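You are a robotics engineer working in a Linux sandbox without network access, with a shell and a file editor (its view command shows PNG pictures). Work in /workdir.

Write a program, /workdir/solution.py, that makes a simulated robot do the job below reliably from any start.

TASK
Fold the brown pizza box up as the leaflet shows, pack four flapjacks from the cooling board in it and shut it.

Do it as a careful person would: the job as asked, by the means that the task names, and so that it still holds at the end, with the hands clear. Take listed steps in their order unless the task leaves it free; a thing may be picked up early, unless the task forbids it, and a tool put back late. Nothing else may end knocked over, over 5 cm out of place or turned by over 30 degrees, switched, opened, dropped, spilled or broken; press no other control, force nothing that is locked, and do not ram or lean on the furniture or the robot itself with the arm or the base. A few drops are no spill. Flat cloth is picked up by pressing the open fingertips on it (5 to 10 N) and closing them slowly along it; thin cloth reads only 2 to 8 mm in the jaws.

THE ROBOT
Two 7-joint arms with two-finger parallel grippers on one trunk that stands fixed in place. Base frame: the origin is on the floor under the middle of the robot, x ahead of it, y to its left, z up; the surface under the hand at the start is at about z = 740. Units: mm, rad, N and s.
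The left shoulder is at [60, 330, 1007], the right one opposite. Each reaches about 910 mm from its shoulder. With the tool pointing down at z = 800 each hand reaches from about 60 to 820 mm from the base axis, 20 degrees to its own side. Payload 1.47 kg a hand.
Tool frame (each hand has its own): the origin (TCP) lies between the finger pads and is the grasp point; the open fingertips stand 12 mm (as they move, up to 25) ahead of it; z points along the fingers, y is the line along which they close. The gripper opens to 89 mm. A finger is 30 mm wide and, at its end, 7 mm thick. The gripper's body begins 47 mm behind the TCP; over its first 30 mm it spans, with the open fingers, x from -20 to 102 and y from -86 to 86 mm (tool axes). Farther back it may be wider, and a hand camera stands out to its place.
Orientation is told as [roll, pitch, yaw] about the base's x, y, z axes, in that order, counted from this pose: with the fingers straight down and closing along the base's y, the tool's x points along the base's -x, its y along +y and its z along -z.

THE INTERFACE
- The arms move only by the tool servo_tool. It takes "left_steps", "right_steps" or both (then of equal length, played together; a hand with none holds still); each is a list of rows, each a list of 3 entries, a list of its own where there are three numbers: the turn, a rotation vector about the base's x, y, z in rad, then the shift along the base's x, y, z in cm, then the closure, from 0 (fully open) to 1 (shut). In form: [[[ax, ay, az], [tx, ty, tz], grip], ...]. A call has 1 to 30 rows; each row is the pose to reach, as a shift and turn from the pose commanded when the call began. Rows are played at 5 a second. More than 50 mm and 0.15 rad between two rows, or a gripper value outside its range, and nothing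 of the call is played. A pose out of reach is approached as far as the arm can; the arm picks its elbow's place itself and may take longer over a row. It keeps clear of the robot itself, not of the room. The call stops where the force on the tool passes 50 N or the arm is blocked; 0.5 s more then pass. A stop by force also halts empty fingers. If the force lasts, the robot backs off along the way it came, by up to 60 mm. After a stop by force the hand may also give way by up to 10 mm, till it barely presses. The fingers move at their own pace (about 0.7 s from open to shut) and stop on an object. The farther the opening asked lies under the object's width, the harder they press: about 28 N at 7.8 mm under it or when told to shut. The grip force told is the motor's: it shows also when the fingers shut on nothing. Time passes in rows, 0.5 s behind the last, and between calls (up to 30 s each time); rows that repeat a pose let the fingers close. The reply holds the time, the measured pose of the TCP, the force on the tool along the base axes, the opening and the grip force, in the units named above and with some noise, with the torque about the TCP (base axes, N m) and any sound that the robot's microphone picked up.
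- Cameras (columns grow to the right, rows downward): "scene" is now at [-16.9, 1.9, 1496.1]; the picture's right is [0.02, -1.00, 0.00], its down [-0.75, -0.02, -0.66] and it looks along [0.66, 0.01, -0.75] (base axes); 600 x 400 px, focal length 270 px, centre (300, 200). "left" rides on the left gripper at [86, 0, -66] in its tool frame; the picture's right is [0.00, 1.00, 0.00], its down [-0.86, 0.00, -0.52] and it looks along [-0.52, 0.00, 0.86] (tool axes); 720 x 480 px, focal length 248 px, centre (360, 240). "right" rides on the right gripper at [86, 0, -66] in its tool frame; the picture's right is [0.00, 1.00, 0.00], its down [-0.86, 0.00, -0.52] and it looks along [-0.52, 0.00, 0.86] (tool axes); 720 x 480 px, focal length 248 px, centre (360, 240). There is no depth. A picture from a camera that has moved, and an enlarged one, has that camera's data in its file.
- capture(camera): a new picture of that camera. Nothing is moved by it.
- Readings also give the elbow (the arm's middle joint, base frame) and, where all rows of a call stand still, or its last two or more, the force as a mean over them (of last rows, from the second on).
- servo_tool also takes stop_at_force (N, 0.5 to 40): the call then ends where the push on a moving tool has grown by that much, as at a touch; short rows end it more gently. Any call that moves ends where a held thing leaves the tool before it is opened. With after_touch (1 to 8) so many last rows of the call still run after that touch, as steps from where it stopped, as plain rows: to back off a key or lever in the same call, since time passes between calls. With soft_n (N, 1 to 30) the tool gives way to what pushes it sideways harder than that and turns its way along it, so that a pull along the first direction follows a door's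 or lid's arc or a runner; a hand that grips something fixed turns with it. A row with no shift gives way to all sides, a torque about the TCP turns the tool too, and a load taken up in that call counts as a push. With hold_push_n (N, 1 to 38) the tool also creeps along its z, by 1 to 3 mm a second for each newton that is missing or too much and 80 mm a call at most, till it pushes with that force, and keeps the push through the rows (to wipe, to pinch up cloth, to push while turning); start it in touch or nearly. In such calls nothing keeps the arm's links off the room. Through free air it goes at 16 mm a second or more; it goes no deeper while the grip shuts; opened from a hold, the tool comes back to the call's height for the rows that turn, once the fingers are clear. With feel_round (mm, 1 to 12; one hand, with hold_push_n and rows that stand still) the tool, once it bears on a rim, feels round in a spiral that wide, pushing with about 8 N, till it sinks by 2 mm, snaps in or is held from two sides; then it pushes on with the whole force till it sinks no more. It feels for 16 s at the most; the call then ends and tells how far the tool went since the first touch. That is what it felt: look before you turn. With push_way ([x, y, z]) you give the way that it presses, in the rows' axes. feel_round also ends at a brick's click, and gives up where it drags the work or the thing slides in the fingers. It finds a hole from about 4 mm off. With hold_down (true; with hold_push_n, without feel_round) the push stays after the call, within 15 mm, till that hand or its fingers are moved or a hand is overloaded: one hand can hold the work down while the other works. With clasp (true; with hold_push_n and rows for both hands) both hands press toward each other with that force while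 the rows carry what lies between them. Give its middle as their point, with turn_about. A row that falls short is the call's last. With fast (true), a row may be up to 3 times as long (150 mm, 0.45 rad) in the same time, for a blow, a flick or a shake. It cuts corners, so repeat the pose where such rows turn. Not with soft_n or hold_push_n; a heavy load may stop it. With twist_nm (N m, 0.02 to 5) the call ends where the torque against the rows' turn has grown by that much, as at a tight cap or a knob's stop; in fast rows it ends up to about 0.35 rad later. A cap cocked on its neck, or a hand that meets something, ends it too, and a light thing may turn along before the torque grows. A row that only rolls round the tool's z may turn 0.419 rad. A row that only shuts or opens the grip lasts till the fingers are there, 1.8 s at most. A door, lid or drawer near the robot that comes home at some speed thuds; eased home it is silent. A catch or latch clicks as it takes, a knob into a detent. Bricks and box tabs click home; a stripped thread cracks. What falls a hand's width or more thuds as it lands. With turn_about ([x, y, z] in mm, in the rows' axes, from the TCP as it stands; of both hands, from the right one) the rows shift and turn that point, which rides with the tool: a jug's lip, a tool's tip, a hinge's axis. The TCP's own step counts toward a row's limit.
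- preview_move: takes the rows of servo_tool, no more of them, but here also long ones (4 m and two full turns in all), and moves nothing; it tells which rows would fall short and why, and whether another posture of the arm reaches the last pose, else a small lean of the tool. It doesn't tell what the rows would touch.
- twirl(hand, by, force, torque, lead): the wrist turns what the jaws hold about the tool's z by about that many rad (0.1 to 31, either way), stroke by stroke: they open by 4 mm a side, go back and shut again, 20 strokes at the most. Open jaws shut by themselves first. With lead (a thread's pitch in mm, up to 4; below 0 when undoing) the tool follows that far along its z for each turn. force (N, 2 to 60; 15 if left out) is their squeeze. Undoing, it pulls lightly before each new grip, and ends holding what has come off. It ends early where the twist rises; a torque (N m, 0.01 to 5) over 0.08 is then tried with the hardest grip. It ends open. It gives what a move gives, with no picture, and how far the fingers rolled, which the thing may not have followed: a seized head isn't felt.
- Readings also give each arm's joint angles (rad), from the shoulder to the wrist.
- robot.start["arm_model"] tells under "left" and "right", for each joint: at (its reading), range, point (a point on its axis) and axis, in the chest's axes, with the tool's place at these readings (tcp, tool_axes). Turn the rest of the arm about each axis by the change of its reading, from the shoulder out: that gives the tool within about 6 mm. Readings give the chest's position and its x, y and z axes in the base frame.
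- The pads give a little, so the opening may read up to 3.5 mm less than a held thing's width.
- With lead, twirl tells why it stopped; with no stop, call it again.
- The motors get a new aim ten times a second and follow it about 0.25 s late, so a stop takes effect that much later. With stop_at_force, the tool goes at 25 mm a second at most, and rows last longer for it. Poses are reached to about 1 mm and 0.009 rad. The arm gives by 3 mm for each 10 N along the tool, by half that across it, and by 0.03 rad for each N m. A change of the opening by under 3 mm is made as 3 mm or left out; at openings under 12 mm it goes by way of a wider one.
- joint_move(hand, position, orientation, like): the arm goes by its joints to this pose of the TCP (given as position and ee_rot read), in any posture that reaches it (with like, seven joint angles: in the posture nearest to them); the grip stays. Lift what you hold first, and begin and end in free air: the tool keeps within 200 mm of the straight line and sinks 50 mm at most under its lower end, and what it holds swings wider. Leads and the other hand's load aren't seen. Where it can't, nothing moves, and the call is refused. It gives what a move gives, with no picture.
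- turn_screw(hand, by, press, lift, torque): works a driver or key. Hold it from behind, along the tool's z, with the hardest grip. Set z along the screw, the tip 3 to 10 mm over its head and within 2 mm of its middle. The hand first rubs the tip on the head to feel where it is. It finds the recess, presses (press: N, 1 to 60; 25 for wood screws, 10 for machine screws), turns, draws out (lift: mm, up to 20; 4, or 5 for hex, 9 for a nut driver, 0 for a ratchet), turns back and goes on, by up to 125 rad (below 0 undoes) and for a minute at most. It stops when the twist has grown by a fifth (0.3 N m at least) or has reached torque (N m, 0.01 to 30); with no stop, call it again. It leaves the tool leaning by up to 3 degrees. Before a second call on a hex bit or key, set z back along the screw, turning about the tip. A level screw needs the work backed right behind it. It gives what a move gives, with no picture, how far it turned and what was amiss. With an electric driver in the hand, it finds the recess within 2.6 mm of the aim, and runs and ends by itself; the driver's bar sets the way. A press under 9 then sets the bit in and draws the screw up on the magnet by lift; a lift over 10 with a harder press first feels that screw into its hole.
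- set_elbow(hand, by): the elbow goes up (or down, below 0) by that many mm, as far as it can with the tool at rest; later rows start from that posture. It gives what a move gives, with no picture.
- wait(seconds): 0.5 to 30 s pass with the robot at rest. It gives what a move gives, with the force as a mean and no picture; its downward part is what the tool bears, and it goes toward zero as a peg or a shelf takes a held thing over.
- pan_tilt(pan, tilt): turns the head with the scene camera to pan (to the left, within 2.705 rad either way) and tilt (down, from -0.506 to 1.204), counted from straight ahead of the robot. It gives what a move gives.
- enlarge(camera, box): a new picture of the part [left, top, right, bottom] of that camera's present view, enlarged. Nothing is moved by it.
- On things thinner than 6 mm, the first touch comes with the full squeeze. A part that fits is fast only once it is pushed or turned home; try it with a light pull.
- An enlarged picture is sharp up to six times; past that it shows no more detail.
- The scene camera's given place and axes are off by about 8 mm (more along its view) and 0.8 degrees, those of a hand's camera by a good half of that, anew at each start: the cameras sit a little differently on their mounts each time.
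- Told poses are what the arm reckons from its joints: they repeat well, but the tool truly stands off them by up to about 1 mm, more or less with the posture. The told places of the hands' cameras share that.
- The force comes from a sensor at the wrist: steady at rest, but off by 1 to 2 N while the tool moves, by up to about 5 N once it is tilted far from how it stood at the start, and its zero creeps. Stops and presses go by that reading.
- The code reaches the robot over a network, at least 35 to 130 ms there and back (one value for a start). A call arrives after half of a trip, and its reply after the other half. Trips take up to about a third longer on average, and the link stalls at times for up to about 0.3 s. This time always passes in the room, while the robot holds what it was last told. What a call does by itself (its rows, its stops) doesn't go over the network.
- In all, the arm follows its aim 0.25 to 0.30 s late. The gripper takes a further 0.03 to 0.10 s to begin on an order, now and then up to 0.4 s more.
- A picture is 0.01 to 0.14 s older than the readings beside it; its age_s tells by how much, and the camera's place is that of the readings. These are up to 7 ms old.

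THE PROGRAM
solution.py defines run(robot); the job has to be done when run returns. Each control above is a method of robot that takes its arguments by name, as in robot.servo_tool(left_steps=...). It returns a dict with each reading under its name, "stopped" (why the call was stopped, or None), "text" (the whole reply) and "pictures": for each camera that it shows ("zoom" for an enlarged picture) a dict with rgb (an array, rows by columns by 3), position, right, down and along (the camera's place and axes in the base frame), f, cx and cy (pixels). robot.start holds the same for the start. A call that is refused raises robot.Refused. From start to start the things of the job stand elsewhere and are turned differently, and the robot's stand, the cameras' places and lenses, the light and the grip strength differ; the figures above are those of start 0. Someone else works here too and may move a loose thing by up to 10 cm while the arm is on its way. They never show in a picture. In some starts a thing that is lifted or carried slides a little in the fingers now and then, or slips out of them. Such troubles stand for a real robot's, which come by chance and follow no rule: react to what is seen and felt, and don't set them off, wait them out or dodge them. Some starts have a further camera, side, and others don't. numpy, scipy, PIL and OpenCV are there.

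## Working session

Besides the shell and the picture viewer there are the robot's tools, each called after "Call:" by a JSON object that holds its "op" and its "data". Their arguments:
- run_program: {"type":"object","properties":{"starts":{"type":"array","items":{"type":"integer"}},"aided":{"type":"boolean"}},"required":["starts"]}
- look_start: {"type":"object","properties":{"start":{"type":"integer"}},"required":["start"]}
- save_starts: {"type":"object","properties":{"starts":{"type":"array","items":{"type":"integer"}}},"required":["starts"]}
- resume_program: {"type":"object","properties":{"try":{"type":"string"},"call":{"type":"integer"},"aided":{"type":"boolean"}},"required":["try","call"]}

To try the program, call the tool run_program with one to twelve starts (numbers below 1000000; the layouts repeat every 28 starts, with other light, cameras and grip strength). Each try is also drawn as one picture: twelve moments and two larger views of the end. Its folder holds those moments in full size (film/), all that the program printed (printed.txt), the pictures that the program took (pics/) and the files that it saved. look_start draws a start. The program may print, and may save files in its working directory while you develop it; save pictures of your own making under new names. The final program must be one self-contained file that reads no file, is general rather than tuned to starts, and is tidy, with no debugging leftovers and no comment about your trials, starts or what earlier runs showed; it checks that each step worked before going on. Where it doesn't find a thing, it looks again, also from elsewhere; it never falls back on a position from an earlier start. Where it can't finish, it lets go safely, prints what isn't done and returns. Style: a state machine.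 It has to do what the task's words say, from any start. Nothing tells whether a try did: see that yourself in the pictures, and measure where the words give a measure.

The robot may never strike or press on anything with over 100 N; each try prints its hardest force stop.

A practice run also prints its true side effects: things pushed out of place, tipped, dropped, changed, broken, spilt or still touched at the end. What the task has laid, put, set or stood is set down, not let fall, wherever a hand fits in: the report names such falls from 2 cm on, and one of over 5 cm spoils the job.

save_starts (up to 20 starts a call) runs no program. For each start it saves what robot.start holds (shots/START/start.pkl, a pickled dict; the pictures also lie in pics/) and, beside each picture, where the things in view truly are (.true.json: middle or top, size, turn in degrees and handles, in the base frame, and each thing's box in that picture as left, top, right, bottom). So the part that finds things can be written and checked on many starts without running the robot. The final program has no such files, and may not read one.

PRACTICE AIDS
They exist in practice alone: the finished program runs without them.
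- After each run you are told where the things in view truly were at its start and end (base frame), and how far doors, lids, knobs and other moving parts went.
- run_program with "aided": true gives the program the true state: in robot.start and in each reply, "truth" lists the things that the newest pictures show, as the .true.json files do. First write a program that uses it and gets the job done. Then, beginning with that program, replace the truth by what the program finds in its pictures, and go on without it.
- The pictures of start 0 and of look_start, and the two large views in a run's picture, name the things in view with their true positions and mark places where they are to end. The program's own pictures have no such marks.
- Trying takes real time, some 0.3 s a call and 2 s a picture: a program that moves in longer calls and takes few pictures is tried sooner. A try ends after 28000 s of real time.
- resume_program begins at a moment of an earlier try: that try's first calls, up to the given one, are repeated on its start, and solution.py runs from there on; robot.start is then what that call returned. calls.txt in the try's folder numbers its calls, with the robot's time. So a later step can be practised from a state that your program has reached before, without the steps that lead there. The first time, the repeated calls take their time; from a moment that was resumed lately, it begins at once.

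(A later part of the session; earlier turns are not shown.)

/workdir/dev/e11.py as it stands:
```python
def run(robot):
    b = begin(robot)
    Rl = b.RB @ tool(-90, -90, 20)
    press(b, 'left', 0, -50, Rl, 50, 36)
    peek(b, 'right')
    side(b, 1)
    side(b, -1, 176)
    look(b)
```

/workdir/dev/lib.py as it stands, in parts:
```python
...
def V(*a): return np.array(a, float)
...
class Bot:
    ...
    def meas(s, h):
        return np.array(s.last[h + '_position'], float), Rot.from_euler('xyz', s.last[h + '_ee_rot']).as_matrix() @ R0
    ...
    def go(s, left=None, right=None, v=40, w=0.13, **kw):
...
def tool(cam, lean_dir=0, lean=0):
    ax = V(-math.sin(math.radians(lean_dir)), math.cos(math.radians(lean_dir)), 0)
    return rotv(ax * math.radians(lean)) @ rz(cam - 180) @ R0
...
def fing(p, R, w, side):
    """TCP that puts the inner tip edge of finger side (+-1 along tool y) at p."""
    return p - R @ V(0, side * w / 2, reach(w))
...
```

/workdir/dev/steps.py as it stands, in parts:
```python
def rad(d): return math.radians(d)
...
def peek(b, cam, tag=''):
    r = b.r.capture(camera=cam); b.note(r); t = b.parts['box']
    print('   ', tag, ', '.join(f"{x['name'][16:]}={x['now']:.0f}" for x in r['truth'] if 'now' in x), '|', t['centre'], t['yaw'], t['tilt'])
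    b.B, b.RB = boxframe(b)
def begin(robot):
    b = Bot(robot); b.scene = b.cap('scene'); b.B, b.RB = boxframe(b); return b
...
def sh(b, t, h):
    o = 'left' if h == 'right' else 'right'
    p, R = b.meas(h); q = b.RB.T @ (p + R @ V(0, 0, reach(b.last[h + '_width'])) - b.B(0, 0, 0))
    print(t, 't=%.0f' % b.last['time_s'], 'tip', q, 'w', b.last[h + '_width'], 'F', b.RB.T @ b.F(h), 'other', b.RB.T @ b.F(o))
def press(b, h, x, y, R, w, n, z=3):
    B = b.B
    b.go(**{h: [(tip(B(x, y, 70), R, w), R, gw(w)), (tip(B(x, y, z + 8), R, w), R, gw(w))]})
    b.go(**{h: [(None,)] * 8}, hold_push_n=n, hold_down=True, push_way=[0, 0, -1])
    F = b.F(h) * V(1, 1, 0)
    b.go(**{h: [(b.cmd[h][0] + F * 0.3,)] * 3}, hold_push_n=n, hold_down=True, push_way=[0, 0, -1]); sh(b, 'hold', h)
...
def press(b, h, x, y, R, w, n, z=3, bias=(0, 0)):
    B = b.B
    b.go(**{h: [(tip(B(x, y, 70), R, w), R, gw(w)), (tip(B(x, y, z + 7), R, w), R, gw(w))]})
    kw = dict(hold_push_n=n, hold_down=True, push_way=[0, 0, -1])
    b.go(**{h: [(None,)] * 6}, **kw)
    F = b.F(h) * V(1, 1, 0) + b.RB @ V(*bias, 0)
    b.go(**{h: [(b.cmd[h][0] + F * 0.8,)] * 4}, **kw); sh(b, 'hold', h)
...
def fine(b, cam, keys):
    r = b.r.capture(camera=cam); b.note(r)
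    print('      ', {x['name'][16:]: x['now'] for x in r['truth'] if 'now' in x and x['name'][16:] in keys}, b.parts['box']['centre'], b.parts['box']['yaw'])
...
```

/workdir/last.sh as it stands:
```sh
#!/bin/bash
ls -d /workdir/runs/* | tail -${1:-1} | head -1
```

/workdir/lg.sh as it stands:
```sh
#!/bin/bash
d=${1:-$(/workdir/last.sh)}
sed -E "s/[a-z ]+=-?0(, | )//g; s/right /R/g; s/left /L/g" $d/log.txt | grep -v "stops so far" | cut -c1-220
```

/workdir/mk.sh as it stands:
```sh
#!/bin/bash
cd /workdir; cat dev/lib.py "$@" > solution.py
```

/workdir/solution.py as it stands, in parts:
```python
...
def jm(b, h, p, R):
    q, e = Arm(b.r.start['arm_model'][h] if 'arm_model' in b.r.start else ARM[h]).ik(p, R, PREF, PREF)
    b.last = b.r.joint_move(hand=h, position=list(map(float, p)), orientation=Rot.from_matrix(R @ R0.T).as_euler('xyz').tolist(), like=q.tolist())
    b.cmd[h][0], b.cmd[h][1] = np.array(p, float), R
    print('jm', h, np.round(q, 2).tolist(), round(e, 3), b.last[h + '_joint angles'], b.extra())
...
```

```bash
cd /workdir; cat >> dev/steps.py <<'EOF'
def lift2(b, h, f, n, L, force, first, top, K=()):
    """f(u, z, lean): pose of the pad's lower edge at u from the crease."""
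    b.go(**{h: [f(L + 8, 65), f(L + 8, 6)]})
    b.go(**{h: [f(L + 8, -5)]}, v=2, stop_at_force=3)
    z0 = (b.meas(h)[0] - f(0, 0)[0])[2]; F0 = b.F(h)
    u = L - force * 0.8
    b.go(**{h: [f(L + 4, z0 - 0.5), f(u, z0 - 0.5), f(u, z0 + 2), (None,)]}, v=4)
    F = (b.F(h) - F0) @ n; sh(b, 'preload u=%.1f F=%.1f' % (u, F), h)
    u -= np.clip((force - F) / 1.1, -3, 5)
    arc = lambda t, r, lam=3: f(r * math.cos(rad(t)), z0 + r * math.sin(rad(t)), lam)
    b.go(**{h: [f(u, z0 + 2)] + [arc(t * first, u) for t in (0.25, 0.5, 0.75, 1, 1, 1, 1)]}, v=6); sh(b, 'first', h); fine(b, h, K)
    b.go(**{h: [f(L + 2, z0 + 22), f(L + 5, z0 + 15), f(L + 5, z0 + 2), (None,)]}, v=10); sh(b, 'set', h); fine(b, h, K)
    b.go(**{h: [f(L - 6, z0 + 2, 8)] + [arc(t, L - 8, 15) for t in np.linspace(15, top, 6)] + [(None,)]}, v=14); sh(b, 'top', h); fine(b, h, K)
    return z0
def side(b, s, peak=170):
    B, RB = b.B, b.RB; W = 88.8
    sd = s * np.sign(tool(90, 90 - 90 * s, 3)[0, 1]); n = RB @ V(s, 0, 0)
    def f(u, z, lam=3):
        R = RB @ tool(90, 90 - 90 * s, lam); return fing(B(s * (81.5 + u), 35, z), R, W, sd), R, 0
    nm = 'right ' if s > 0 else 'left '; K = (nm + 'side', nm + 'front ear', nm + 'back ear')
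    z0 = lift2(b, 'right', f, n, 48.5, 12, 38, 50, K)
    peek(b, 'right'); B, RB = b.B, b.RB
    def arc(th, r=39):
        t = rad(th); return f(r * math.cos(t) + 1.5 * math.sin(t), z0 + 1.5 + r * math.sin(t) - 1.5 * math.cos(t))
    P = [f(14, z0 + 33, 10), f(1.5, z0 + 37)] + [arc(t) for t in (105, 120, 135, 150)]
    b.go(right=P + [P[-1]], v=8); sh(b, 'over', 'right'); fine(b, 'right', K)
    for t in (160, peak):
        b.go(right=[arc(t)] * 3, v=6); sh(b, 'over%d' % t, 'right'); fine(b, 'right', K)
    b.go(right=[(None,)] * 20); fine(b, 'right', K)
    b.go(right=[arc(145), arc(120, 42), arc(95, 45), arc(80, 45), f(10, 75)], v=15); fine(b, 'right', K)
EOF
./mk.sh dev/steps.py dev/e11.py
```

```text
(no output)
```

Call:
{"op": "resume_program", "data": {"try": "016_start15", "call": 3, "aided": true}}

```text
start 15: the program ran to its end; ended at 73 s after 46 calls; force stops 0; side effects: bake box is still touched; picture: runs/038_start15/film.png
truly, at the start (base frame, mm): brown pizza box middle [583.0, -182.0, 741.0], turned 177.0 degrees; flapjack middle [599.0, 164.0, 759.0], turned 126.0 degrees; brown pizza box inside top [583.0, -184.0, 743.0], turned 177.0 degrees; flapjack middle [733.0, 242.0, 759.0], turned 123.0 degrees; flapjack middle [545.0, 105.0, 759.0], turned 119.0 degrees; flapjack middle [678.0, 182.0, 759.0], turned 116.0 degrees; cooling board middle [639.0, 174.0, 745.0], turned 120.0 degrees; brown pizza box right side middle [477.0, -177.0, 741.0], turned to -0.0 degrees (shut 90.0, open 0.0); brown pizza box right back ear middle [473.0, -277.0, 741.0], turned to 0.0 degrees (shut 90.0, open 0.0); brown pizza box right front ear middle [483.0, -75.0, 741.0], turned to -0.0 degrees (shut 90.0, open 0.0);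 brown pizza box back wall middle [578.0, -283.0, 741.0], turned to -0.0 degrees (shut 90.0, open 0.0); brown pizza box inner wall middle [591.0, -28.0, 741.0], turned to 0.0 degrees (shut 90.0, open 0.0); brown pizza box right lid wing middle [478.0, -377.0, 741.0], turned to 0.0 degrees (shut 90.0, open 0.0); brown pizza box front wall middle [588.0, -82.0, 741.0], turned to -0.0 degrees (shut 90.0, open 0.0); brown pizza box wall top middle [589.0, -54.0, 741.0], turned to -0.0 degrees (shut 90.0, open 0.0); brown pizza box lid middle [573.0, -379.0, 741.0], turned to 0.0 degrees (shut 90.0, open 0.0)
truly, at the end (base frame, mm): brown pizza box middle [588.0, -182.0, 741.0], turned 177.0 degrees; flapjack middle [599.0, 164.0, 759.0], turned 126.0 degrees; brown pizza box inside top [588.0, -183.0, 743.0], turned 177.0 degrees; flapjack middle [733.0, 242.0, 759.0], turned 123.0 degrees; flapjack middle [545.0, 105.0, 759.0], turned 119.0 degrees; flapjack middle [678.0, 182.0, 759.0], turned 116.0 degrees; brown pizza box front wall middle [593.0, -81.0, 742.0], turned to 0.0 degrees (shut 90.0, open 0.0); brown pizza box wall top middle [595.0, -54.0, 742.0], turned to -0.0 degrees (shut 90.0, open 0.0); brown pizza box left side middle [669.0, -186.0, 766.0], turned to 89.8 degrees (shut 90.0, open 0.0); brown pizza box right side middle [506.0, -177.0, 766.0], turned to 87.9 degrees (shut 90.0, open 0.0); brown pizza box left back ear middle [677.0, -284.0, 765.0], turned to -29.2 degrees (shut 90.0, open 0.0); brown pizza box inner wall middle [597.0, -27.0, 742.0], turned to -0.0 degrees (shut 90.0, open 0.0); brown pizza box right front ear middle [501.0, -76.0, 765.0], turned to -20.1 degrees (shut 90.0, open 0.0); brown pizza box left front ear middle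 [689.0, -89.0, 765.0], turned to -29.2 degrees (shut 90.0, open 0.0); brown pizza box back wall middle [582.0, -282.0, 742.0], turned to 0.0 degrees (shut 90.0, open 0.0); brown pizza box right back ear middle [491.0, -275.0, 765.0], turned to -20.1 degrees (shut 90.0, open 0.0)
truly, parts that move: brown pizza box right side turns from 90 (shut) to 0 (open) degrees: -0 at the start, -0 to 150 on the way, 87.9 at the end; brown pizza box right back ear turns from 90 (shut) to 0 (open) degrees: 0 at the start, -42 to 0 on the way, -20.1 at the end; brown pizza box right front ear turns from 90 (shut) to 0 (open) degrees: -0 at the start, -42 to -0 on the way, -20.1 at the end; brown pizza box back wall turns from 90 (shut) to 0 (open) degrees: -0 at the start, -0 to -0 on the way, 0 at the end; brown pizza box inner wall turns from 90 (shut) to 0 (open) degrees: 0 at the start, 0 to 0 on the way, -0 at the end; brown pizza box right lid wing turns from 90 (shut) to 0 (open) degrees: 0 at the start, 0 to 0 on the way, 0 at the end; brown pizza box front wall turns from 90 (shut) to 0 (open) degrees: -0 at the start, -0 to -0 on the way, 0 at the end; brown pizza box wall top turns from 90 (shut) to 0 (open) degrees: -0 at the start, -0 to -0 on the way, -0 at the end
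```

```bash
cd /workdir; ./lg.sh
```

```text
hold t=18 tip [ -0.4 -48.5   6.1] w 52.8 F [ 4.4 -1.9 35.6] other [0.3 0.1 0. ]
| [584.0, -184.0, 741.0] 177.0 0
preload u=38.9 F=10.1 t=24 tip [82.8 35.2  1.2] w 89.1 F [10.   1.3  0.2] other [ 3.8 -1.2 34.9]
first t=27 tip [73.6 36.  21.9] w 89.1 F [12.   3.1  1.1] other [ 0.7 -0.2 34. ]
       {'Rside': 25.9, 'Rback ear': 0.0, 'Rfront ear': 0.0} [590.0, -183.0, 741.0] 178.0
set t=29 tip [90.5 35.4  3.5] w 88.9 F [ 0.1 -0.1  0.3] other [ 1.  -0.3 34.4]
       {'Rside': 7.3, 'Rback ear': 0.0, 'Rfront ear': 0.0} [590.0, -183.0, 741.0] 178.0
top t=31 tip [69.2 34.4 40.5] w 89.1 F [7.7 0.7 0.6] other [ 0.8 -0.2 34.1]
       {'Rside': 38.2, 'Rback ear': 0.0, 'Rfront ear': 0.0} [590.0, -183.0, 741.0] 178.0
Rside=38,| [590.0, -183.0, 741.0] 178.0 0
over t=35 tip [ 4.1 34.2 28.7] w 89.1 F [4.2 0.4 8. ] other [-0.3 -0.7 34.5]
       {'Rside': 139.4, 'Rfront ear': -9.1, 'Rback ear': -9.1} [593.0, -182.0, 741.0] 179.0
over160 t=36 tip [ 0.8 33.7 24.8] w 89.1 F [ 6.   1.6 13. ] other [-0.6 -0.6 34.2]
       {'Rside': 145.8, 'Rfront ear': -25.6, 'Rback ear': -25.5} [593.0, -182.0, 741.0] 179.0
over170 t=38 tip [-0.3 34.  22.4] w 89.1 F [11.3  2.6 21.8] other [-4.4  1.8 32.8]
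       {'Rside': 148.8, 'Rfront ear': -35.9, 'Rback ear': -35.8} [593.0, -182.0, 741.0] 179.0
       {'Rside': 150.0, 'Rfront ear': -42.0, 'Rback ear': -42.0} [593.0, -182.0, 741.0] 179.0
       {'Rside': 88.0, 'Rfront ear': -20.2, 'Rback ear': -20.1} [593.0, -182.0, 741.0] 179.0
preload u=38.9 F=12.1 t=52 tip [-81.5  39.2   5.6] w 89.1 F [-11.6   2.8  -0.4] other [-0.1 -1.6 35.4]
first t=54 tip [-72.4  39.2  27.8] w 89.1 F [-8.5  2.5  1.4] other [-0.  -1.6 34.8]
       {'Lside': 33.6, 'Lback ear': 0.0, 'Lfront ear': 0.0} [588.0, -182.0, 741.0] 177.0
set t=57 tip [-89.1  34.7   2.5] w 88.9 F [0.3 0.2 0. ] other [-0.3 -1.3 34.7]
       {'Lside': 12.2, 'Lback ear': 0.0, 'Lfront ear': 0.0} [588.0, -182.0, 741.0] 177.0
top t=59 tip [-64.9  35.2  40.8] w 88.9 F [-3.4  0.3 -1.2] other [-0.3 -1.2 34.6]
       {'Lside': 49.8, 'Lback ear': 0.0, 'Lfront ear': 0.0} [588.0, -182.0, 741.0] 177.0
Lside=50,Rside=88,Rfront ear=-20,| [588.0, -182.0, 741.0] 177.0 0
over t=63 tip [-7.9 34.4 28.4] w 89.1 F [-3.1  1.   6.7] other [-0.4 -1.2 34.6]
       {'Lside': 137.4, 'Lfront ear': -5.0, 'Lback ear': -5.0} [588.0, -182.0, 741.0] 177.0
over160 t=64 tip [-6.2 34.6 25.2] w 89.1 F [-3.1  0.9  9.9] other [-0.5 -1.  34.4]
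       {'Lside': 142.2, 'Lfront ear': -16.0, 'Lback ear': -16.0} [588.0, -182.0, 741.0] 177.0
over176 t=66 tip [-7.7 34.4 19.2] w 90.0 F [-7.5  1.3 14.3] other [-0.3 -1.2 34.4]
       {'Lside': 148.1, 'Lfront ear': -31.4, 'Lback ear': -31.3} [588.0, -182.0, 741.0] 177.0
       {'Lside': 154.4, 'Lfront ear': -57.6, 'Lback ear': -57.6} [588.0, -182.0, 741.0] 177.0
       {'Lside': 89.8, 'Lback ear': -29.2, 'Lfront ear': -29.2} [588.0, -182.0, 741.0] 177.0
Lside=90, Rside=88, Lback ear=-29,Rfront ear=-20, Lfront ear=-29,Rback ear=-20 | [588.0, -182.0, 741.0] 177.0 0
```

```bash
cd /workdir; sed -n '/^def run/,$p' runs/016_start15/solution.py | head -12; head -4 runs/016_start15/calls.txt; head -3 runs/016_start15/log.txt | cut -c1-250
cat > dev/e12.py <<'EOF'
def side(b, s, peak=165):
    B, RB = b.B, b.RB; W = 88.8
    sd = s * np.sign(tool(90, 90 - 90 * s, 3)[0, 1]); n = RB @ V(s, 0, 0)
    def f(u, z, lam=3):
        R = RB @ tool(90, 90 - 90 * s, lam); return fing(B(s * (81.5 + u), 35, z), R, W, sd), R, 0
    nm = 'right ' if s > 0 else 'left '; K = (nm + 'side', nm + 'front ear')
    z0 = lift2(b, 'right', f, n, 48.5, 12, 42, 55, K)
    peek(b, 'right'); B, RB = b.B, b.RB
    def arc(th, r=39):
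        t = rad(th); return f(r * math.cos(t) + 1.5 * math.sin(t), z0 + 1.5 + r * math.sin(t) - 1.5 * math.cos(t))
    P = [f(14, z0 + 33, 10), f(1.5, z0 + 37)] + [arc(t) for t in (105, 120)]
    b.go(right=P + [P[-1]], v=8); sh(b, 'over', 'right'); fine(b, 'right', K)
    b.go(right=[arc(135), arc(150), arc(peak)] + [(None,)] * 20, v=8); sh(b, 'over', 'right'); fine(b, 'right', K)
    b.go(right=[arc(145), arc(120, 42), arc(95, 45), arc(80, 45), f(10, 75)], v=15); fine(b, 'right', K)
def run(robot):
    b = begin(robot)
    jm(b, 'left', b.B(0, -180, 220), b.RB @ tool(-90, -90, 20))
    jm(b, 'right', b.B(60, 60, 200), b.RB @ tool(90))
    Rl = b.RB @ tool(-90, -90, 20)
    press(b, 'left', -15, -50, Rl, 50, 36, bias=(4, 0))
    peek(b, 'right')
    side(b, 1)
EOF
./mk.sh dev/steps.py dev/e12.py
```

```text
def run(robot):
    b = begin(robot)
    Rl = b.RB @ tool(-90, -90, 20)
    jm(b, 'left', V(500, 100, 950), Rl)
    jm(b, 'right', V(500, -250, 950), b.RB @ tool(90, 0, 0))
    press(b, 'left', -15, -50, Rl, 50, 32)
    side(b, 1)
    up(b, 'left', 30)
    press(b, 'left', 15, -50, Rl, 50, 32)
    side(b, -1)
    ear(b, 'right', -1, 1)
    ear(b, 'right', 1, 1)
1 0.1 s capture
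2 6.2 s joint_move
3 11.7 s joint_move
4 14.1 s servo_tool
jm left [-1.06, 0.71, 1.63, 2.09, -0.49, 0.97, 2.29] 0.0 [-1.065, 0.677, 1.62, 2.096, -0.457, 0.956, 2.271] 
jm right [-0.74, -0.09, 0.9, 2.15, 0.08, 1.05, 1.74] 0.0 [-0.679, -0.08, 0.843, 2.152, 0.065, 1.047, 1.751] 
hold t=17 tip [-16.7 -49.6   6.4] w 52.4 F [ 5.4 -5.  30.8] other [ 0.5 -0.1  0. ]
```

Call:
{"op": "run_program", "data": {"starts": [2,3,6,9,14,24], "aided": true}}

```text
start 2: the program ran to its end; ended at 42 s after 23 calls; force stops 0; side effects: bake box is still touched; picture: runs/039_start2/film.png
truly, at the start (base frame, mm): brown pizza box middle [482.0, -66.0, 741.0], turned -179.0 degrees; flapjack middle [516.0, 267.0, 759.0], turned 104.0 degrees; brown pizza box inside top [482.0, -67.0, 743.0], turned -179.0 degrees; flapjack middle [596.0, 254.0, 759.0], turned 94.0 degrees; flapjack middle [443.0, 232.0, 759.0], turned 97.0 degrees; flapjack middle [669.0, 289.0, 759.0], turned 101.0 degrees; brown pizza box back wall middle [483.0, -166.0, 741.0], turned to -0.0 degrees (shut 90.0, open 0.0); brown pizza box right side middle [376.0, -67.0, 741.0], turned to -0.0 degrees (shut 90.0, open 0.0); brown pizza box right back ear middle [377.0, -167.0, 741.0], turned to 0.0 degrees (shut 90.0, open 0.0); brown pizza box front wall middle [481.0, 35.0, 741.0], turned to -0.0 degrees (shut 90.0, open 0.0); brown pizza box left side middle [587.0, -65.0, 741.0], turned to -0.0 degrees (shut 90.0, open 0.0); brown pizza box left back ear middle [588.0, -165.0, 741.0], turned to 0.0 degrees (shut 90.0, open 0.0); brown pizza box right front ear middle [375.0, 36.0, 741.0], turned to -0.0 degrees (shut 90.0, open 0.0); brown pizza box lid middle [484.0, -262.0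, 741.0], turned to 0.0 degrees (shut 90.0, open 0.0); brown pizza box wall top middle [481.0, 63.0, 741.0], turned to -0.0 degrees (shut 90.0, open 0.0); brown pizza box right lid wing middle [388.0, -266.0, 741.0], turned to 0.0 degrees (shut 90.0, open 0.0)
truly, at the end (base frame, mm): brown pizza box middle [489.0, -65.0, 741.0], turned -178.0 degrees; flapjack middle [516.0, 267.0, 759.0], turned 104.0 degrees; brown pizza box inside top [489.0, -66.0, 743.0], turned -178.0 degrees; flapjack middle [596.0, 254.0, 759.0], turned 94.0 degrees; flapjack middle [443.0, 232.0, 759.0], turned 97.0 degrees; flapjack middle [669.0, 289.0, 759.0], turned 101.0 degrees; brown pizza box front wall middle [485.0, 36.0, 742.0], turned to 0.0 degrees (shut 90.0, open 0.0); brown pizza box wall top middle [484.0, 64.0, 742.0], turned to -0.0 degrees (shut 90.0, open 0.0); brown pizza box right side middle [407.0, -67.0, 766.0], turned to 90.1 degrees (shut 90.0, open 0.0); brown pizza box right back ear middle [393.0, -162.0, 765.0], turned to -38.8 degrees (shut 90.0, open 0.0); brown pizza box inner wall middle [483.0, 90.0, 742.0], turned to -0.0 degrees (shut 90.0, open 0.0); brown pizza box left front ear middle [590.0, 41.0, 742.0], turned to 0.0 degrees (shut 90.0, open 0.0); brown pizza box left side middle [594.0, -61.0, 742.0], turned to 0.0 degrees (shut 90.0, open 0.0); brown pizza box right front ear middle [386.0, 28.0, 766.0], turned to -38.7 degrees (shut 90.0, open 0.0); brown pizza box back wall middle [492.0, -165.0, 742.0], turned to 0.0 degrees (shut 90.0, open 0.0); brown pizza box left back ear middle [597.0, -161.0, 742.0], turned to 0.0 degrees (shut 90.0, open 0.0)
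truly, parts that move: brown pizza box back wall turns from 90 (shut) to 0 (open) degrees: -0 at the start, -0 to -0 on the way, 0 at the end; brown pizza box right side turns from 90 (shut) to 0 (open) degrees: -0 at the start, -0 to 159.5 on the way, 90.1 at the end; brown pizza box right back ear turns from 90 (shut) to 0 (open) degrees: 0 at the start, -73.9 to 0 on the way, -38.8 at the end; brown pizza box front wall turns from 90 (shut) to 0 (open) degrees: -0 at the start, -0 to -0 on the way, 0 at the end; brown pizza box left side turns from 90 (shut) to 0 (open) degrees: -0 at the start, -0 to -0 on the way, 0 at the end; brown pizza box left back ear turns from 90 (shut) to 0 (open) degrees: 0 at the start, 0 to 0 on the way, 0 at the end; brown pizza box right front ear turns from 90 (shut) to 0 (open) degrees: -0 at the start, -74 to -0 on the way, -38.7 at the end; brown pizza box lid turns from 90 (shut) to 0 (open) degrees: 0 at the start, 0 to 0 on the way, 0 at the end

start 3: the program ran to its end; ended at 43 s after 23 calls; force stops 0; side effects: bake box is still touched; picture: runs/039_start3/film.png
truly, at the start (base frame, mm): brown pizza box middle [539.0, -63.0, 741.0], turned 169.0 degrees; flapjack middle [728.0, 210.0, 759.0], turned -92.0 degrees; brown pizza box inside top [539.0, -65.0, 743.0], turned 169.0 degrees; flapjack middle [882.0, 217.0, 759.0], turned -89.0 degrees; flapjack middle [652.0, 183.0, 759.0], turned -85.0 degrees; flapjack middle [806.0, 189.0, 759.0], turned -82.0 degrees; brown pizza box right back ear middle [417.0, -142.0, 741.0], turned to 0.0 degrees (shut 90.0, open 0.0); brown pizza box right side middle [435.0, -43.0, 741.0], turned to -0.0 degrees (shut 90.0, open 0.0); brown pizza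 box back wall middle [520.0, -162.0, 741.0], turned to -0.0 degrees (shut 90.0, open 0.0); brown pizza box right lid wing middle [408.0, -241.0, 741.0], turned to 0.0 degrees (shut 90.0, open 0.0); brown pizza box lid middle [503.0, -256.0, 741.0], turned to -0.0 degrees (shut 90.0, open 0.0); brown pizza box right front ear middle [455.0, 57.0, 741.0], turned to -0.0 degrees (shut 90.0, open 0.0); brown pizza box left back ear middle [624.0, -181.0, 741.0], turned to 0.0 degrees (shut 90.0, open 0.0); brown pizza box front wall middle [558.0, 36.0, 741.0], turned to -0.0 degrees (shut 90.0, open 0.0); brown pizza box left side middle [643.0, -83.0, 741.0], turned to -0.0 degrees (shut 90.0, open 0.0); brown pizza box wall top middle [563.0, 63.0, 741.0], turned to -0.0 degrees (shut 90.0, open 0.0)
truly, at the end (base frame, mm): brown pizza box middle [543.0, -64.0, 741.0], turned 170.0 degrees; flapjack middle [728.0, 210.0, 759.0], turned -92.0 degrees; brown pizza box inside top [542.0, -65.0, 743.0], turned 170.0 degrees; flapjack middle [882.0, 217.0, 759.0], turned -89.0 degrees; flapjack middle [652.0, 183.0, 759.0], turned -85.0 degrees; flapjack middle [806.0, 189.0, 759.0], turned -82.0 degrees; brown pizza box front wall middle [560.0, 36.0, 742.0], turned to 0.0 degrees (shut 90.0, open 0.0); brown pizza box wall top middle [565.0, 63.0, 742.0], turned to -0.0 degrees (shut 90.0, open 0.0); brown pizza box right side middle [462.0, -50.0, 766.0], turned to 89.5 degrees (shut 90.0, open 0.0); brown pizza box right back ear middle [430.0, -140.0, 765.0], turned to -36.9 degrees (shut 90.0, open 0.0); brown pizza box inner wall middle [569.0, 89.0, 742.0], turned to -0.0 degrees (shut 90.0, open 0.0); brown pizza box left front ear middle [664.0, 19.0, 742.0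], turned to 0.0 degrees (shut 90.0, open 0.0); brown pizza box left side middle [647.0, -82.0, 742.0], turned to 0.0 degrees (shut 90.0, open 0.0); brown pizza box right front ear middle [461.0, 49.0, 765.0], turned to -36.9 degrees (shut 90.0, open 0.0); brown pizza box back wall middle [525.0, -163.0, 742.0], turned to 0.0 degrees (shut 90.0, open 0.0); brown pizza box left back ear middle [629.0, -180.0, 742.0], turned to 0.0 degrees (shut 90.0, open 0.0)
truly, parts that move: brown pizza box right back ear turns from 90 (shut) to 0 (open) degrees: 0 at the start, -71.3 to 0 on the way, -36.9 at the end; brown pizza box right side turns from 90 (shut) to 0 (open) degrees: -0 at the start, -0 to 158.6 on the way, 89.5 at the end; brown pizza box back wall turns from 90 (shut) to 0 (open) degrees: -0 at the start, -0 to -0 on the way, 0 at the end; brown pizza box right lid wing turns from 90 (shut) to 0 (open) degrees: 0 at the start, 0 to 0 on the way, 0 at the end; brown pizza box lid turns from 90 (shut) to 0 (open) degrees: -0 at the start, -0 to -0 on the way, -0 at the end; brown pizza box right front ear turns from 90 (shut) to 0 (open) degrees: -0 at the start, -71.3 to -0 on the way, -36.9 at the end; brown pizza box left back ear turns from 90 (shut) to 0 (open) degrees: 0 at the start, 0 to 0 on the way, 0 at the end; brown pizza box front wall turns from 90 (shut) to 0 (open) degrees: -0 at the start, -0 to -0 on the way, 0 at the end

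start 6: the program ran to its end; ended at 43 s after 23 calls; force stops 0; side effects: bake box is still touched; picture: runs/039_start6/film.png
truly, at the start (base frame, mm): brown pizza box middle [524.0, -147.0, 741.0], turned -168.0 degrees; flapjack middle [707.0, 121.0, 759.0], turned -85.0 degrees; brown pizza box inside top [524.0, -149.0, 743.0], turned -168.0 degrees; flapjack middle [553.0, 125.0, 759.0], turned -89.0 degrees; flapjack middle [630.0, 147.0, 759.0], turned -95.0 degrees; flapjack middle [784.0, 143.0, 759.0], turned -93.0 degrees; brown pizza box right side middle [421.0, -168.0, 741.0], turned to -0.0 degrees (shut 90.0, open 0.0); brown pizza box right front ear middle [400.0, -68.0, 741.0], turned to -0.0 degrees (shut 90.0, open 0.0); brown pizza box right back ear middle [441.0, -266.0, 741.0], turned to 0.0 degrees (shut 90.0, open 0.0); brown pizza box front wall middle [504.0, -48.0, 741.0], turned to -0.0 degrees (shut 90.0, open 0.0); brown pizza box wall top middle [498.0, -21.0, 741.0], turned to -0.0 degrees (shut 90.0, open 0.0); brown pizza box back wall middle [544.0, -246.0, 741.0], turned to -0.0 degrees (shut 90.0, open 0.0); brown pizza box inner wall middle [493.0, 5.0, 741.0], turned to 0.0 degrees (shut 90.0, open 0.0); brown pizza box left side middle [628.0, -126.0, 741.0], turned to -0.0 degrees (shut 90.0, open 0.0); brown pizza box left front ear middle [607.0, -25.0, 741.0], turned to -0.0 degrees (shut 90.0, open 0.0); brown pizza box right lid wing middle [471.0, -361.0, 741.0], turned to 0.0 degrees (shut 90.0, open 0.0)
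truly, at the end (base frame, mm): brown pizza box middle [528.0, -148.0, 741.0], turned -167.0 degrees; flapjack middle [707.0, 121.0, 759.0], turned -85.0 degrees; brown pizza box inside top [529.0, -150.0, 743.0], turned -167.0 degrees; flapjack middle [553.0, 125.0, 759.0], turned -89.0 degrees; flapjack middle [630.0, 147.0, 759.0], turned -95.0 degrees; flapjack middle [784.0, 143.0, 759.0], turned -93.0 degrees; brown pizza box front wall middle [506.0, -50.0, 742.0], turned to 0.0 degrees (shut 90.0, open 0.0); brown pizza box wall top middle [500.0, -23.0, 742.0], turned to -0.0 degrees (shut 90.0, open 0.0); brown pizza box right side middle [449.0, -166.0, 766.0], turned to 89.2 degrees (shut 90.0, open 0.0); brown pizza box inner wall middle [494.0, 3.0, 742.0], turned to -0.0 degrees (shut 90.0, open 0.0); brown pizza box right back ear middle [454.0, -263.0, 765.0], turned to -35.5 degrees (shut 90.0, open 0.0); brown pizza box left front ear middle [609.0, -25.0, 742.0], turned to 0.0 degrees (shut 90.0, open 0.0); brown pizza box left side middle [632.0, -125.0, 742.0], turned to 0.0 degrees (shut 90.0, open 0.0); brown pizza box right front ear middle [411.0, -75.0, 765.0], turned to -35.5 degrees (shut 90.0, open 0.0); brown pizza box back wall middle [551.0, -247.0, 742.0], turned to 0.0 degrees (shut 90.0, open 0.0); brown pizza box left back ear middle [653.0, -223.0, 742.0], turned to 0.0 degrees (shut 90.0, open 0.0)
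truly, parts that move: brown pizza box right side turns from 90 (shut) to 0 (open) degrees: -0 at the start, -0 to 157.8 on the way, 89.2 at the end; brown pizza box right front ear turns from 90 (shut) to 0 (open) degrees: -0 at the start, -68.8 to -0 on the way, -35.5 at the end; brown pizza box right back ear turns from 90 (shut) to 0 (open) degrees: 0 at the start, -68.7 to 0 on the way, -35.5 at the end; brown pizza box front wall turns from 90 (shut) to 0 (open) degrees: -0 at the start, -0 to -0 on the way, 0 at the end; brown pizza box wall top turns from 90 (shut) to 0 (open) degrees: -0 at the start, -0 to -0 on the way, -0 at the end; brown pizza box back wall turns from 90 (shut) to 0 (open) degrees: -0 at the start, -0 to -0 on the way, 0 at the end; brown pizza box inner wall turns from 90 (shut) to 0 (open) degrees: 0 at the start, 0 to 0 on the way, -0 at the end; brown pizza box left side turns from 90 (shut) to 0 (open) degrees: -0 at the start, -0 to -0 on the way, 0 at the end

start 9: the program ran to its end; ended at 38 s after 23 calls; force stops 0; side effects: bake box is still touched; picture: runs/039_start9/film.png
truly, at the start (base frame, mm): brown pizza box middle [573.0, 17.0, 741.0], turned -173.0 degrees; flapjack middle [697.0, 242.0, 759.0], turned -115.0 degrees; brown pizza box inside top [573.0, 15.0, 743.0], turned -173.0 degrees; flapjack middle [775.0, 223.0, 759.0], turned -122.0 degrees; flapjack middle [643.0, 302.0, 759.0], turned -125.0 degrees; flapjack middle [565.0, 321.0, 759.0], turned -118.0 degrees; brown pizza box right back ear middle [481.0, -96.0, 741.0], turned to 0.0 degrees (shut 90.0, open 0.0); brown pizza box right side middle [468.0, 4.0, 741.0], turned to -0.0 degrees (shut 90.0, open 0.0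); brown pizza box right lid wing middle [503.0, -193.0, 741.0], turned to 0.0 degrees (shut 90.0, open 0.0); brown pizza box back wall middle [585.0, -83.0, 741.0], turned to -0.0 degrees (shut 90.0, open 0.0); brown pizza box lid middle [597.0, -178.0, 741.0], turned to 0.0 degrees (shut 90.0, open 0.0); brown pizza box right front ear middle [455.0, 105.0, 741.0], turned to -0.0 degrees (shut 90.0, open 0.0); brown pizza box front wall middle [560.0, 117.0, 741.0], turned to -0.0 degrees (shut 90.0, open 0.0); brown pizza box lid flap middle [608.0, -268.0, 741.0], turned to 0.0 degrees (shut 90.0, open 0.0); brown pizza box left back ear middle [690.0, -70.0, 741.0], turned to 0.0 degrees (shut 90.0, open 0.0); brown pizza box left lid wing middle [692.0, -169.0, 741.0], turned to 0.0 degrees (shut 90.0, open 0.0)
truly, at the end (base frame, mm): brown pizza box middle [576.0, 17.0, 741.0], turned -172.0 degrees; flapjack middle [697.0, 242.0, 759.0], turned -115.0 degrees; brown pizza box inside top [576.0, 15.0, 743.0], turned -172.0 degrees; flapjack middle [775.0, 223.0, 759.0], turned -122.0 degrees; flapjack middle [643.0, 302.0, 759.0], turned -125.0 degrees; flapjack middle [565.0, 321.0, 759.0], turned -118.0 degrees; brown pizza box front wall middle [562.0, 117.0, 741.0], turned to 0.0 degrees (shut 90.0, open 0.0); brown pizza box wall top middle [559.0, 144.0, 742.0], turned to -0.0 degrees (shut 90.0, open 0.0); brown pizza box right side middle [494.0, 6.0, 766.0], turned to 88.4 degrees (shut 90.0, open 0.0); brown pizza box inner wall middle [555.0, 170.0, 742.0], turned to -0.0 degrees (shut 90.0, open 0.0); brown pizza box right back ear middle [492.0, -91.0, 765.0], turned to -33.1 degrees (shut 90.0, open 0.0); brown pizza box left front ear middle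 [667.0, 132.0, 742.0], turned to 0.0 degrees (shut 90.0, open 0.0); brown pizza box left side middle [680.0, 31.0, 742.0], turned to 0.0 degrees (shut 90.0, open 0.0); brown pizza box right front ear middle [466.0, 101.0, 765.0], turned to -33.1 degrees (shut 90.0, open 0.0); brown pizza box back wall middle [589.0, -83.0, 742.0], turned to 0.0 degrees (shut 90.0, open 0.0); brown pizza box left back ear middle [693.0, -69.0, 742.0], turned to 0.0 degrees (shut 90.0, open 0.0)
truly, parts that move: brown pizza box right back ear turns from 90 (shut) to 0 (open) degrees: 0 at the start, -66.8 to 0 on the way, -33.1 at the end; brown pizza box right side turns from 90 (shut) to 0 (open) degrees: -0 at the start, -0 to 157.3 on the way, 88.4 at the end; brown pizza box right lid wing turns from 90 (shut) to 0 (open) degrees: 0 at the start, 0 to 0 on the way, 0 at the end; brown pizza box back wall turns from 90 (shut) to 0 (open) degrees: -0 at the start, -0 to -0 on the way, 0 at the end; brown pizza box lid turns from 90 (shut) to 0 (open) degrees: 0 at the start, 0 to 0 on the way, 0 at the end; brown pizza box right front ear turns from 90 (shut) to 0 (open) degrees: -0 at the start, -66.8 to -0 on the way, -33.1 at the end; brown pizza box front wall turns from 90 (shut) to 0 (open) degrees: -0 at the start, -0 to -0 on the way, 0 at the end; brown pizza box lid flap turns from 90 (shut) to 0 (open) degrees: 0 at the start, 0 to 0 on the way, 0 at the end

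start 14: the program ran to its end; ended at 43 s after 23 calls; force stops 0; side effects: bake box is still touched; picture: runs/039_start14/film.png
truly, at the start (base frame, mm): brown pizza box middle [593.0, -144.0, 741.0], turned -169.0 degrees; flapjack middle [492.0, 199.0, 759.0], turned -35.0 degrees; brown pizza box inside top [593.0, -146.0, 743.0], turned -169.0 degrees; flapjack middle [553.0, 253.0, 759.0], turned -25.0 degrees; flapjack middle [572.0, 331.0, 759.0], turned -33.0 degrees; flapjack middle [473.0, 121.0, 759.0], turned -29.0 degrees; brown pizza box right front ear middle [470.0, -64.0, 741.0], turned to -0.0 degrees (shut 90.0, open 0.0); cooling board middle [522.0, 226.0, 745.0], turned -31.0 degrees; brown pizza box right side middle [489.0, -165.0, 741.0], turned to -0.0 degrees (shut 90.0, open 0.0); brown pizza box front wall middle [573.0, -45.0, 741.0], turned to -0.0 degrees (shut 90.0, open 0.0); brown pizza box wall top middle [568.0, -18.0, 741.0], turned to -0.0 degrees (shut 90.0, open 0.0); brown pizza box right back ear middle [509.0, -263.0, 741.0], turned to 0.0 degrees (shut 90.0, open 0.0); brown pizza box inner wall middle [563.0, 8.0, 741.0], turned to 0.0 degrees (shut 90.0, open 0.0); brown pizza box back wall middle [613.0, -243.0, 741.0], turned to -0.0 degrees (shut 90.0, open 0.0); brown pizza box left front ear middle [677.0, -23.0, 741.0], turned to -0.0 degrees (shut 90.0, open 0.0); brown pizza box left side middle [697.0, -124.0, 741.0], turned to -0.0 degrees (shut 90.0, open 0.0)
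truly, at the end (base frame, mm): brown pizza box middle [597.0, -145.0, 741.0], turned -168.0 degrees; flapjack middle [492.0, 199.0, 759.0], turned -35.0 degrees; brown pizza box inside top [598.0, -147.0, 743.0], turned -168.0 degrees; flapjack middle [553.0, 253.0, 759.0], turned -25.0 degrees; flapjack middle [572.0, 331.0, 759.0], turned -33.0 degrees; flapjack middle [473.0, 121.0, 759.0], turned -29.0 degrees; brown pizza box front wall middle [576.0, -47.0, 742.0], turned to 0.0 degrees (shut 90.0, open 0.0); brown pizza box wall top middle [571.0, -20.0, 742.0], turned to -0.0 degrees (shut 90.0, open 0.0); brown pizza box right side middle [517.0, -163.0, 766.0], turned to 88.7 degrees (shut 90.0, open 0.0); brown pizza box right back ear middle [522.0, -259.0, 765.0], turned to -33.8 degrees (shut 90.0, open 0.0); brown pizza box inner wall middle [565.0, 6.0, 742.0], turned to -0.0 degrees (shut 90.0, open 0.0); brown pizza box left front ear middle [679.0, -23.0, 742.0], turned to 0.0 degrees (shut 90.0, open 0.0); brown pizza box left side middle [701.0, -123.0, 742.0], turned to 0.0 degrees (shut 90.0, open 0.0); brown pizza box right front ear middle [481.0, -71.0, 765.0], turned to -33.7 degrees (shut 90.0, open 0.0); brown pizza box back wall middle [618.0, -244.0, 742.0], turned to 0.0 degrees (shut 90.0, open 0.0); brown pizza box left back ear middle [721.0, -222.0, 742.0], turned to 0.0 degrees (shut 90.0, open 0.0)
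truly, parts that move: brown pizza box right front ear turns from 90 (shut) to 0 (open) degrees: -0 at the start, -67.5 to -0 on the way, -33.7 at the end; brown pizza box right side turns from 90 (shut) to 0 (open) degrees: -0 at the start, -0 to 157.5 on the way, 88.7 at the end; brown pizza box front wall turns from 90 (shut) to 0 (open) degrees: -0 at the start, -0 to -0 on the way, 0 at the end; brown pizza box wall top turns from 90 (shut) to 0 (open) degrees: -0 at the start, -0 to -0 on the way, -0 at the end; brown pizza box right back ear turns from 90 (shut) to 0 (open) degrees: 0 at the start, -67.4 to 0 on the way, -33.8 at the end; brown pizza box inner wall turns from 90 (shut) to 0 (open) degrees: 0 at the start, 0 to 0 on the way, -0 at the end; brown pizza box back wall turns from 90 (shut) to 0 (open) degrees: -0 at the start, -0 to -0 on the way, 0 at the end; brown pizza box left front ear turns from 90 (shut) to 0 (open) degrees: -0 at the start, -0 to -0 on the way, 0 at the end

start 24: the program ran to its end; ended at 41 s after 23 calls; force stops 0; side effects: bake box is still touched; picture: runs/039_start24/film.png
truly, at the start (base frame, mm): brown pizza box middle [541.0, -69.0, 741.0], turned 168.0 degrees; flapjack middle [830.0, 349.0, 759.0], turned -75.0 degrees; brown pizza box inside top [540.0, -71.0, 743.0], turned 168.0 degrees; flapjack middle [763.0, 305.0, 759.0], turned -68.0 degrees; flapjack middle [615.0, 262.0, 759.0], turned -71.0 degrees; flapjack middle [682.0, 306.0, 759.0], turned -78.0 degrees; brown pizza box right back ear middle [417.0, -145.0, 741.0], turned to 0.0 degrees (shut 90.0, open 0.0); brown pizza box right side middle [437.0, -47.0, 741.0], turned to -0.0 degrees (shut 90.0, open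 0.0); brown pizza box back wall middle [520.0, -168.0, 741.0], turned to -0.0 degrees (shut 90.0, open 0.0); brown pizza box right lid wing middle [406.0, -244.0, 741.0], turned to 0.0 degrees (shut 90.0, open 0.0); brown pizza box lid middle [500.0, -261.0, 741.0], turned to 0.0 degrees (shut 90.0, open 0.0); brown pizza box right front ear middle [459.0, 53.0, 741.0], turned to -0.0 degrees (shut 90.0, open 0.0); brown pizza box front wall middle [562.0, 29.0, 741.0], turned to -0.0 degrees (shut 90.0, open 0.0); brown pizza box left back ear middle [623.0, -189.0, 741.0], turned to 0.0 degrees (shut 90.0, open 0.0); brown pizza box left side middle [644.0, -92.0, 741.0], turned to -0.0 degrees (shut 90.0, open 0.0); brown pizza box wall top middle [568.0, 56.0, 741.0], turned to -0.0 degrees (shut 90.0, open 0.0)
truly, at the end (base frame, mm): brown pizza box middle [544.0, -71.0, 741.0], turned 169.0 degrees; flapjack middle [830.0, 349.0, 759.0], turned -75.0 degrees; brown pizza box inside top [544.0, -72.0, 743.0], turned 169.0 degrees; flapjack middle [763.0, 305.0, 759.0], turned -68.0 degrees; flapjack middle [615.0, 262.0, 759.0], turned -71.0 degrees; flapjack middle [682.0, 306.0, 759.0], turned -78.0 degrees; brown pizza box front wall middle [564.0, 28.0, 742.0], turned to 0.0 degrees (shut 90.0, open 0.0); brown pizza box wall top middle [569.0, 55.0, 742.0], turned to -0.0 degrees (shut 90.0, open 0.0); brown pizza box right side middle [464.0, -54.0, 766.0], turned to 89.6 degrees (shut 90.0, open 0.0); brown pizza box right back ear middle [430.0, -144.0, 765.0], turned to -37.2 degrees (shut 90.0, open 0.0); brown pizza box inner wall middle [575.0, 82.0, 742.0], turned to -0.0 degrees (shut 90.0, open 0.0); brown pizza box left front ear middle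 [668.0, 9.0, 742.0], turned to 0.0 degrees (shut 90.0, open 0.0); brown pizza box left side middle [648.0, -91.0, 742.0], turned to 0.0 degrees (shut 90.0, open 0.0); brown pizza box right front ear middle [466.0, 44.0, 765.0], turned to -37.2 degrees (shut 90.0, open 0.0); brown pizza box back wall middle [524.0, -169.0, 742.0], turned to 0.0 degrees (shut 90.0, open 0.0); brown pizza box left back ear middle [628.0, -190.0, 742.0], turned to 0.0 degrees (shut 90.0, open 0.0)
truly, parts that move: brown pizza box right back ear turns from 90 (shut) to 0 (open) degrees: 0 at the start, -71.6 to 0 on the way, -37.2 at the end; brown pizza box right side turns from 90 (shut) to 0 (open) degrees: -0 at the start, -0 to 158.7 on the way, 89.6 at the end; brown pizza box back wall turns from 90 (shut) to 0 (open) degrees: -0 at the start, -0 to -0 on the way, 0 at the end; brown pizza box right lid wing turns from 90 (shut) to 0 (open) degrees: 0 at the start, 0 to 0 on the way, 0 at the end; brown pizza box lid turns from 90 (shut) to 0 (open) degrees: 0 at the start, 0 to 0 on the way, 0 at the end; brown pizza box right front ear turns from 90 (shut) to 0 (open) degrees: -0 at the start, -71.6 to -0 on the way, -37.2 at the end; brown pizza box front wall turns from 90 (shut) to 0 (open) degrees: -0 at the start, -0 to -0 on the way, 0 at the end; brown pizza box left back ear turns from 90 (shut) to 0 (open) degrees: 0 at the start, 0 to 0 on the way, 0 at the end
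```

```bash
cd /workdir; for d in $(ls -d runs/* | tail -6); do echo $d; ./lg.sh $d | grep -v '^jm\|^|\|^set\|^top' | cut -c1-110; done
```

```text
runs/039_start14
hold t=18 tip [-15.2 -47.8   7.8] w 53.2 F [ 1.5 -1.6 35.4] other [ 0.3 -0.2  0.5]
preload u=38.9 F=13.2 t=24 tip [84.1 35.6  0.9] w 89.2 F [13.   0.9  3.7] other [ 0.7 -0.9 34.7]
first t=27 tip [74.6 36.4 26.4] w 89.2 F [13.6  3.6  3.8] other [-0.1  0.  34.3]
       {'Rside': 32.2, 'Rfront ear': 0.0} [597.0, -146.0, 741.0] -168.0
       {'Rside': 11.1, 'Rfront ear': 0.0} [597.0, -146.0, 741.0] -168.0
       {'Rside': 52.7, 'Rfront ear': 0.0} [597.0, -146.0, 741.0] -168.0
Rside=53,| [597.0, -146.0, 741.0] -168.0 0
over t=34 tip [20.8 35.1 37.3] w 88.7 F [ 3.8 -0.2  0.7] other [ 0.1 -0.2 34.5]
       {'Rside': 116.8, 'Rfront ear': 0.0} [597.0, -146.0, 741.0] -168.0
over t=40 tip [ 1.5 35.  18.2] w 89.2 F [5.6 0.7 6.6] other [ 0.5 -0.9 35.8]
       {'Rside': 157.5, 'Rfront ear': -67.5} [597.0, -145.0, 741.0] -168.0
       {'Rside': 88.7, 'Rfront ear': -33.7} [597.0, -145.0, 741.0] -168.0
runs/039_start2
hold t=17 tip [-13.3 -49.8   7.8] w 54.5 F [ 3.3 -0.5 35. ] other [ 0.2 -0.2  0.2]
preload u=38.9 F=10.2 t=24 tip [83.3 35.7 -0.9] w 89.6 F [11.4  1.6  2. ] other [ 3.3 -1.3 36.3]
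first t=26 tip [72.8 36.8 20.8] w 89.3 F [12.1  3.7  1.2] other [ 0.5 -1.1 34.4]
       {'Rside': 28.7, 'Rfront ear': 0.0} [488.0, -65.0, 741.0] -178.0
       {'Rside': 9.5, 'Rfront ear': 0.0} [488.0, -65.0, 741.0] -178.0
       {'Rside': 41.7, 'Rfront ear': 0.0} [488.0, -65.0, 741.0] -178.0
Rside=42,| [488.0, -65.0, 741.0] -178.0 0
over t=34 tip [21.6 35.1 34.1] w 88.7 F [ 4.6  0.  -0.5] other [ 0.7 -1.1 34.8]
       {'Rside': 117.2, 'Rfront ear': 0.0} [488.0, -65.0, 741.0] -178.0
over t=40 tip [ 3.9 34.9 15.3] w 89.3 F [ 9.4  3.1 11.3] other [-0.1 -0.3 34.5]
       {'Rside': 159.5, 'Rfront ear': -74.0} [489.0, -65.0, 741.0] -178.0
       {'Rside': 90.1, 'Rfront ear': -38.7} [489.0, -65.0, 741.0] -178.0
runs/039_start24
hold t=15 tip [-13.9 -49.5   7.3] w 54.0 F [ 1.6  0.3 34.6] other [ 0.2 -0.1  0. ]
preload u=38.9 F=15.5 t=22 tip [86.1 33.7 -0.4] w 89.7 F [15.8 -0.4  2.2] other [ 2.2 -0.3 35.9]
first t=25 tip [76.  35.5 25.2] w 89.2 F [12.3  3.4  2. ] other [ 2.2 -0.1 35.3]
       {'Rside': 30.3, 'Rfront ear': 0.0} [543.0, -70.0, 741.0] 169.0
       {'Rside': 10.4, 'Rfront ear': 0.0} [544.0, -70.0, 741.0] 168.0
       {'Rside': 51.6, 'Rfront ear': 0.0} [544.0, -71.0, 741.0] 169.0
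Rside=52,| [544.0, -71.0, 741.0] 169.0 0
over t=32 tip [20.6 34.4 34.8] w 88.8 F [ 4.9  0.  -0.5] other [ 2.   0.1 35.5]
       {'Rside': 119.3, 'Rfront ear': 0.0} [544.0, -71.0, 741.0] 169.0
over t=38 tip [ 3.  34.1 16.8] w 89.2 F [9.  2.5 9. ] other [ 1.4  0.3 35. ]
       {'Rside': 158.7, 'Rfront ear': -71.6} [544.0, -71.0, 741.0] 169.0
       {'Rside': 89.6, 'Rfront ear': -37.2} [544.0, -71.0, 741.0] 169.0
runs/039_start3
hold t=18 tip [-14.2 -49.5   9.7] w 54.4 F [ 2.7 -0.4 35. ] other [-0.1 -0.  -0.1]
preload u=38.9 F=13.3 t=24 tip [84.2 34.8 -0.5] w 89.6 F [13.2  1.9  0.6] other [ 2.  -0.3 34.7]
first t=27 tip [74.7 35.8 24.4] w 89.2 F [12.9  3.3  2.5] other [ 0.9  0.7 34. ]
       {'Rside': 32.7, 'Rfront ear': 0.0} [542.0, -64.0, 741.0] 170.0
       {'Rside': 12.0, 'Rfront ear': 0.0} [542.0, -64.0, 741.0] 170.0
       {'Rside': 51.5, 'Rfront ear': 0.0} [542.0, -64.0, 741.0] 170.0
Rside=52,| [542.0, -64.0, 741.0] 170.0 0
over t=34 tip [20.9 35.1 35.5] w 88.8 F [ 4.4 -0.7 -0.6] other [ 1.9  0.  35.8]
       {'Rside': 117.3, 'Rfront ear': 0.0} [542.0, -64.0, 741.0] 170.0
over t=40 tip [ 2.  34.6 17. ] w 89.2 F [7.3 2.9 8.6] other [ 1.8 -0.2 35.6]
       {'Rside': 158.6, 'Rfront ear': -71.3} [543.0, -64.0, 741.0] 170.0
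       {'Rside': 89.5, 'Rfront ear': -36.9} [543.0, -64.0, 741.0] 170.0
runs/039_start6
hold t=18 tip [-14.9 -47.7   8.1] w 53.0 F [ 0.6 -0.1 34.7] other [0.2 0.1 0. ]
preload u=38.9 F=12.8 t=24 tip [83.6 36.   1.2] w 89.1 F [13.   2.1  1.8] other [ 0.4 -0.5 35.7]
first t=27 tip [74.2 37.  26.1] w 89.1 F [13.7  4.4  3.7] other [-0.5  0.2 35.3]
       {'Rside': 31.7, 'Rfront ear': 0.0} [528.0, -148.0, 741.0] -167.0
       {'Rside': 11.3, 'Rfront ear': 0.0} [528.0, -148.0, 741.0] -167.0
       {'Rside': 52.7, 'Rfront ear': 0.0} [528.0, -148.0, 741.0] -167.0
Rside=53,| [528.0, -148.0, 741.0] -167.0 0
over t=34 tip [20.  35.4 36.9] w 88.7 F [ 4.2 -0.1 -0.3] other [-0.5  0.1 35.4]
       {'Rside': 117.2, 'Rfront ear': 0.0} [528.0, -148.0, 741.0] -167.0
over t=40 tip [ 1.2 35.4 17.8] w 89.1 F [6.9 0.8 7.5] other [-1.1  0.2 35.2]
       {'Rside': 157.8, 'Rfront ear': -68.8} [528.0, -148.0, 741.0] -167.0
       {'Rside': 89.2, 'Rfront ear': -35.5} [528.0, -148.0, 741.0] -167.0
runs/039_start9
hold t=14 tip [-14.1 -49.3   7.8] w 54.2 F [ 0.9  0.8 34.9] other [ 0.1 -0.1  0. ]
preload u=38.9 F=13.3 t=19 tip [83.2 35.1  1.1] w 89.3 F [12.3  2.5  2.5] other [ 0.7  0.4 36.1]
first t=22 tip [74.  35.2 26.6] w 89.3 F [13.4  4.   3.7] other [-0.6  0.7 35.1]
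       {'Rside': 32.4, 'Rfront ear': 0.0} [575.0, 17.0, 741.0] -172.0
       {'Rside': 11.3, 'Rfront ear': 0.0} [575.0, 17.0, 741.0] -172.0
       {'Rside': 52.9, 'Rfront ear': 0.0} [575.0, 17.0, 741.0] -172.0
Rside=53,| [575.0, 17.0, 741.0] -172.0 0
over t=29 tip [20.  35.1 37.2] w 88.9 F [3.7 0.6 0. ] other [-0.1  0.6 35.5]
       {'Rside': 117.3, 'Rfront ear': 0.0} [575.0, 17.0, 741.0] -172.0
over t=35 tip [ 1.1 34.7 18.3] w 89.3 F [5.4 1.3 6.3] other [-0.6  0.7 35.2]
       {'Rside': 157.3, 'Rfront ear': -66.8} [576.0, 17.0, 741.0] -172.0
       {'Rside': 88.4, 'Rfront ear': -33.1} [576.0, 17.0, 741.0] -172.0
```

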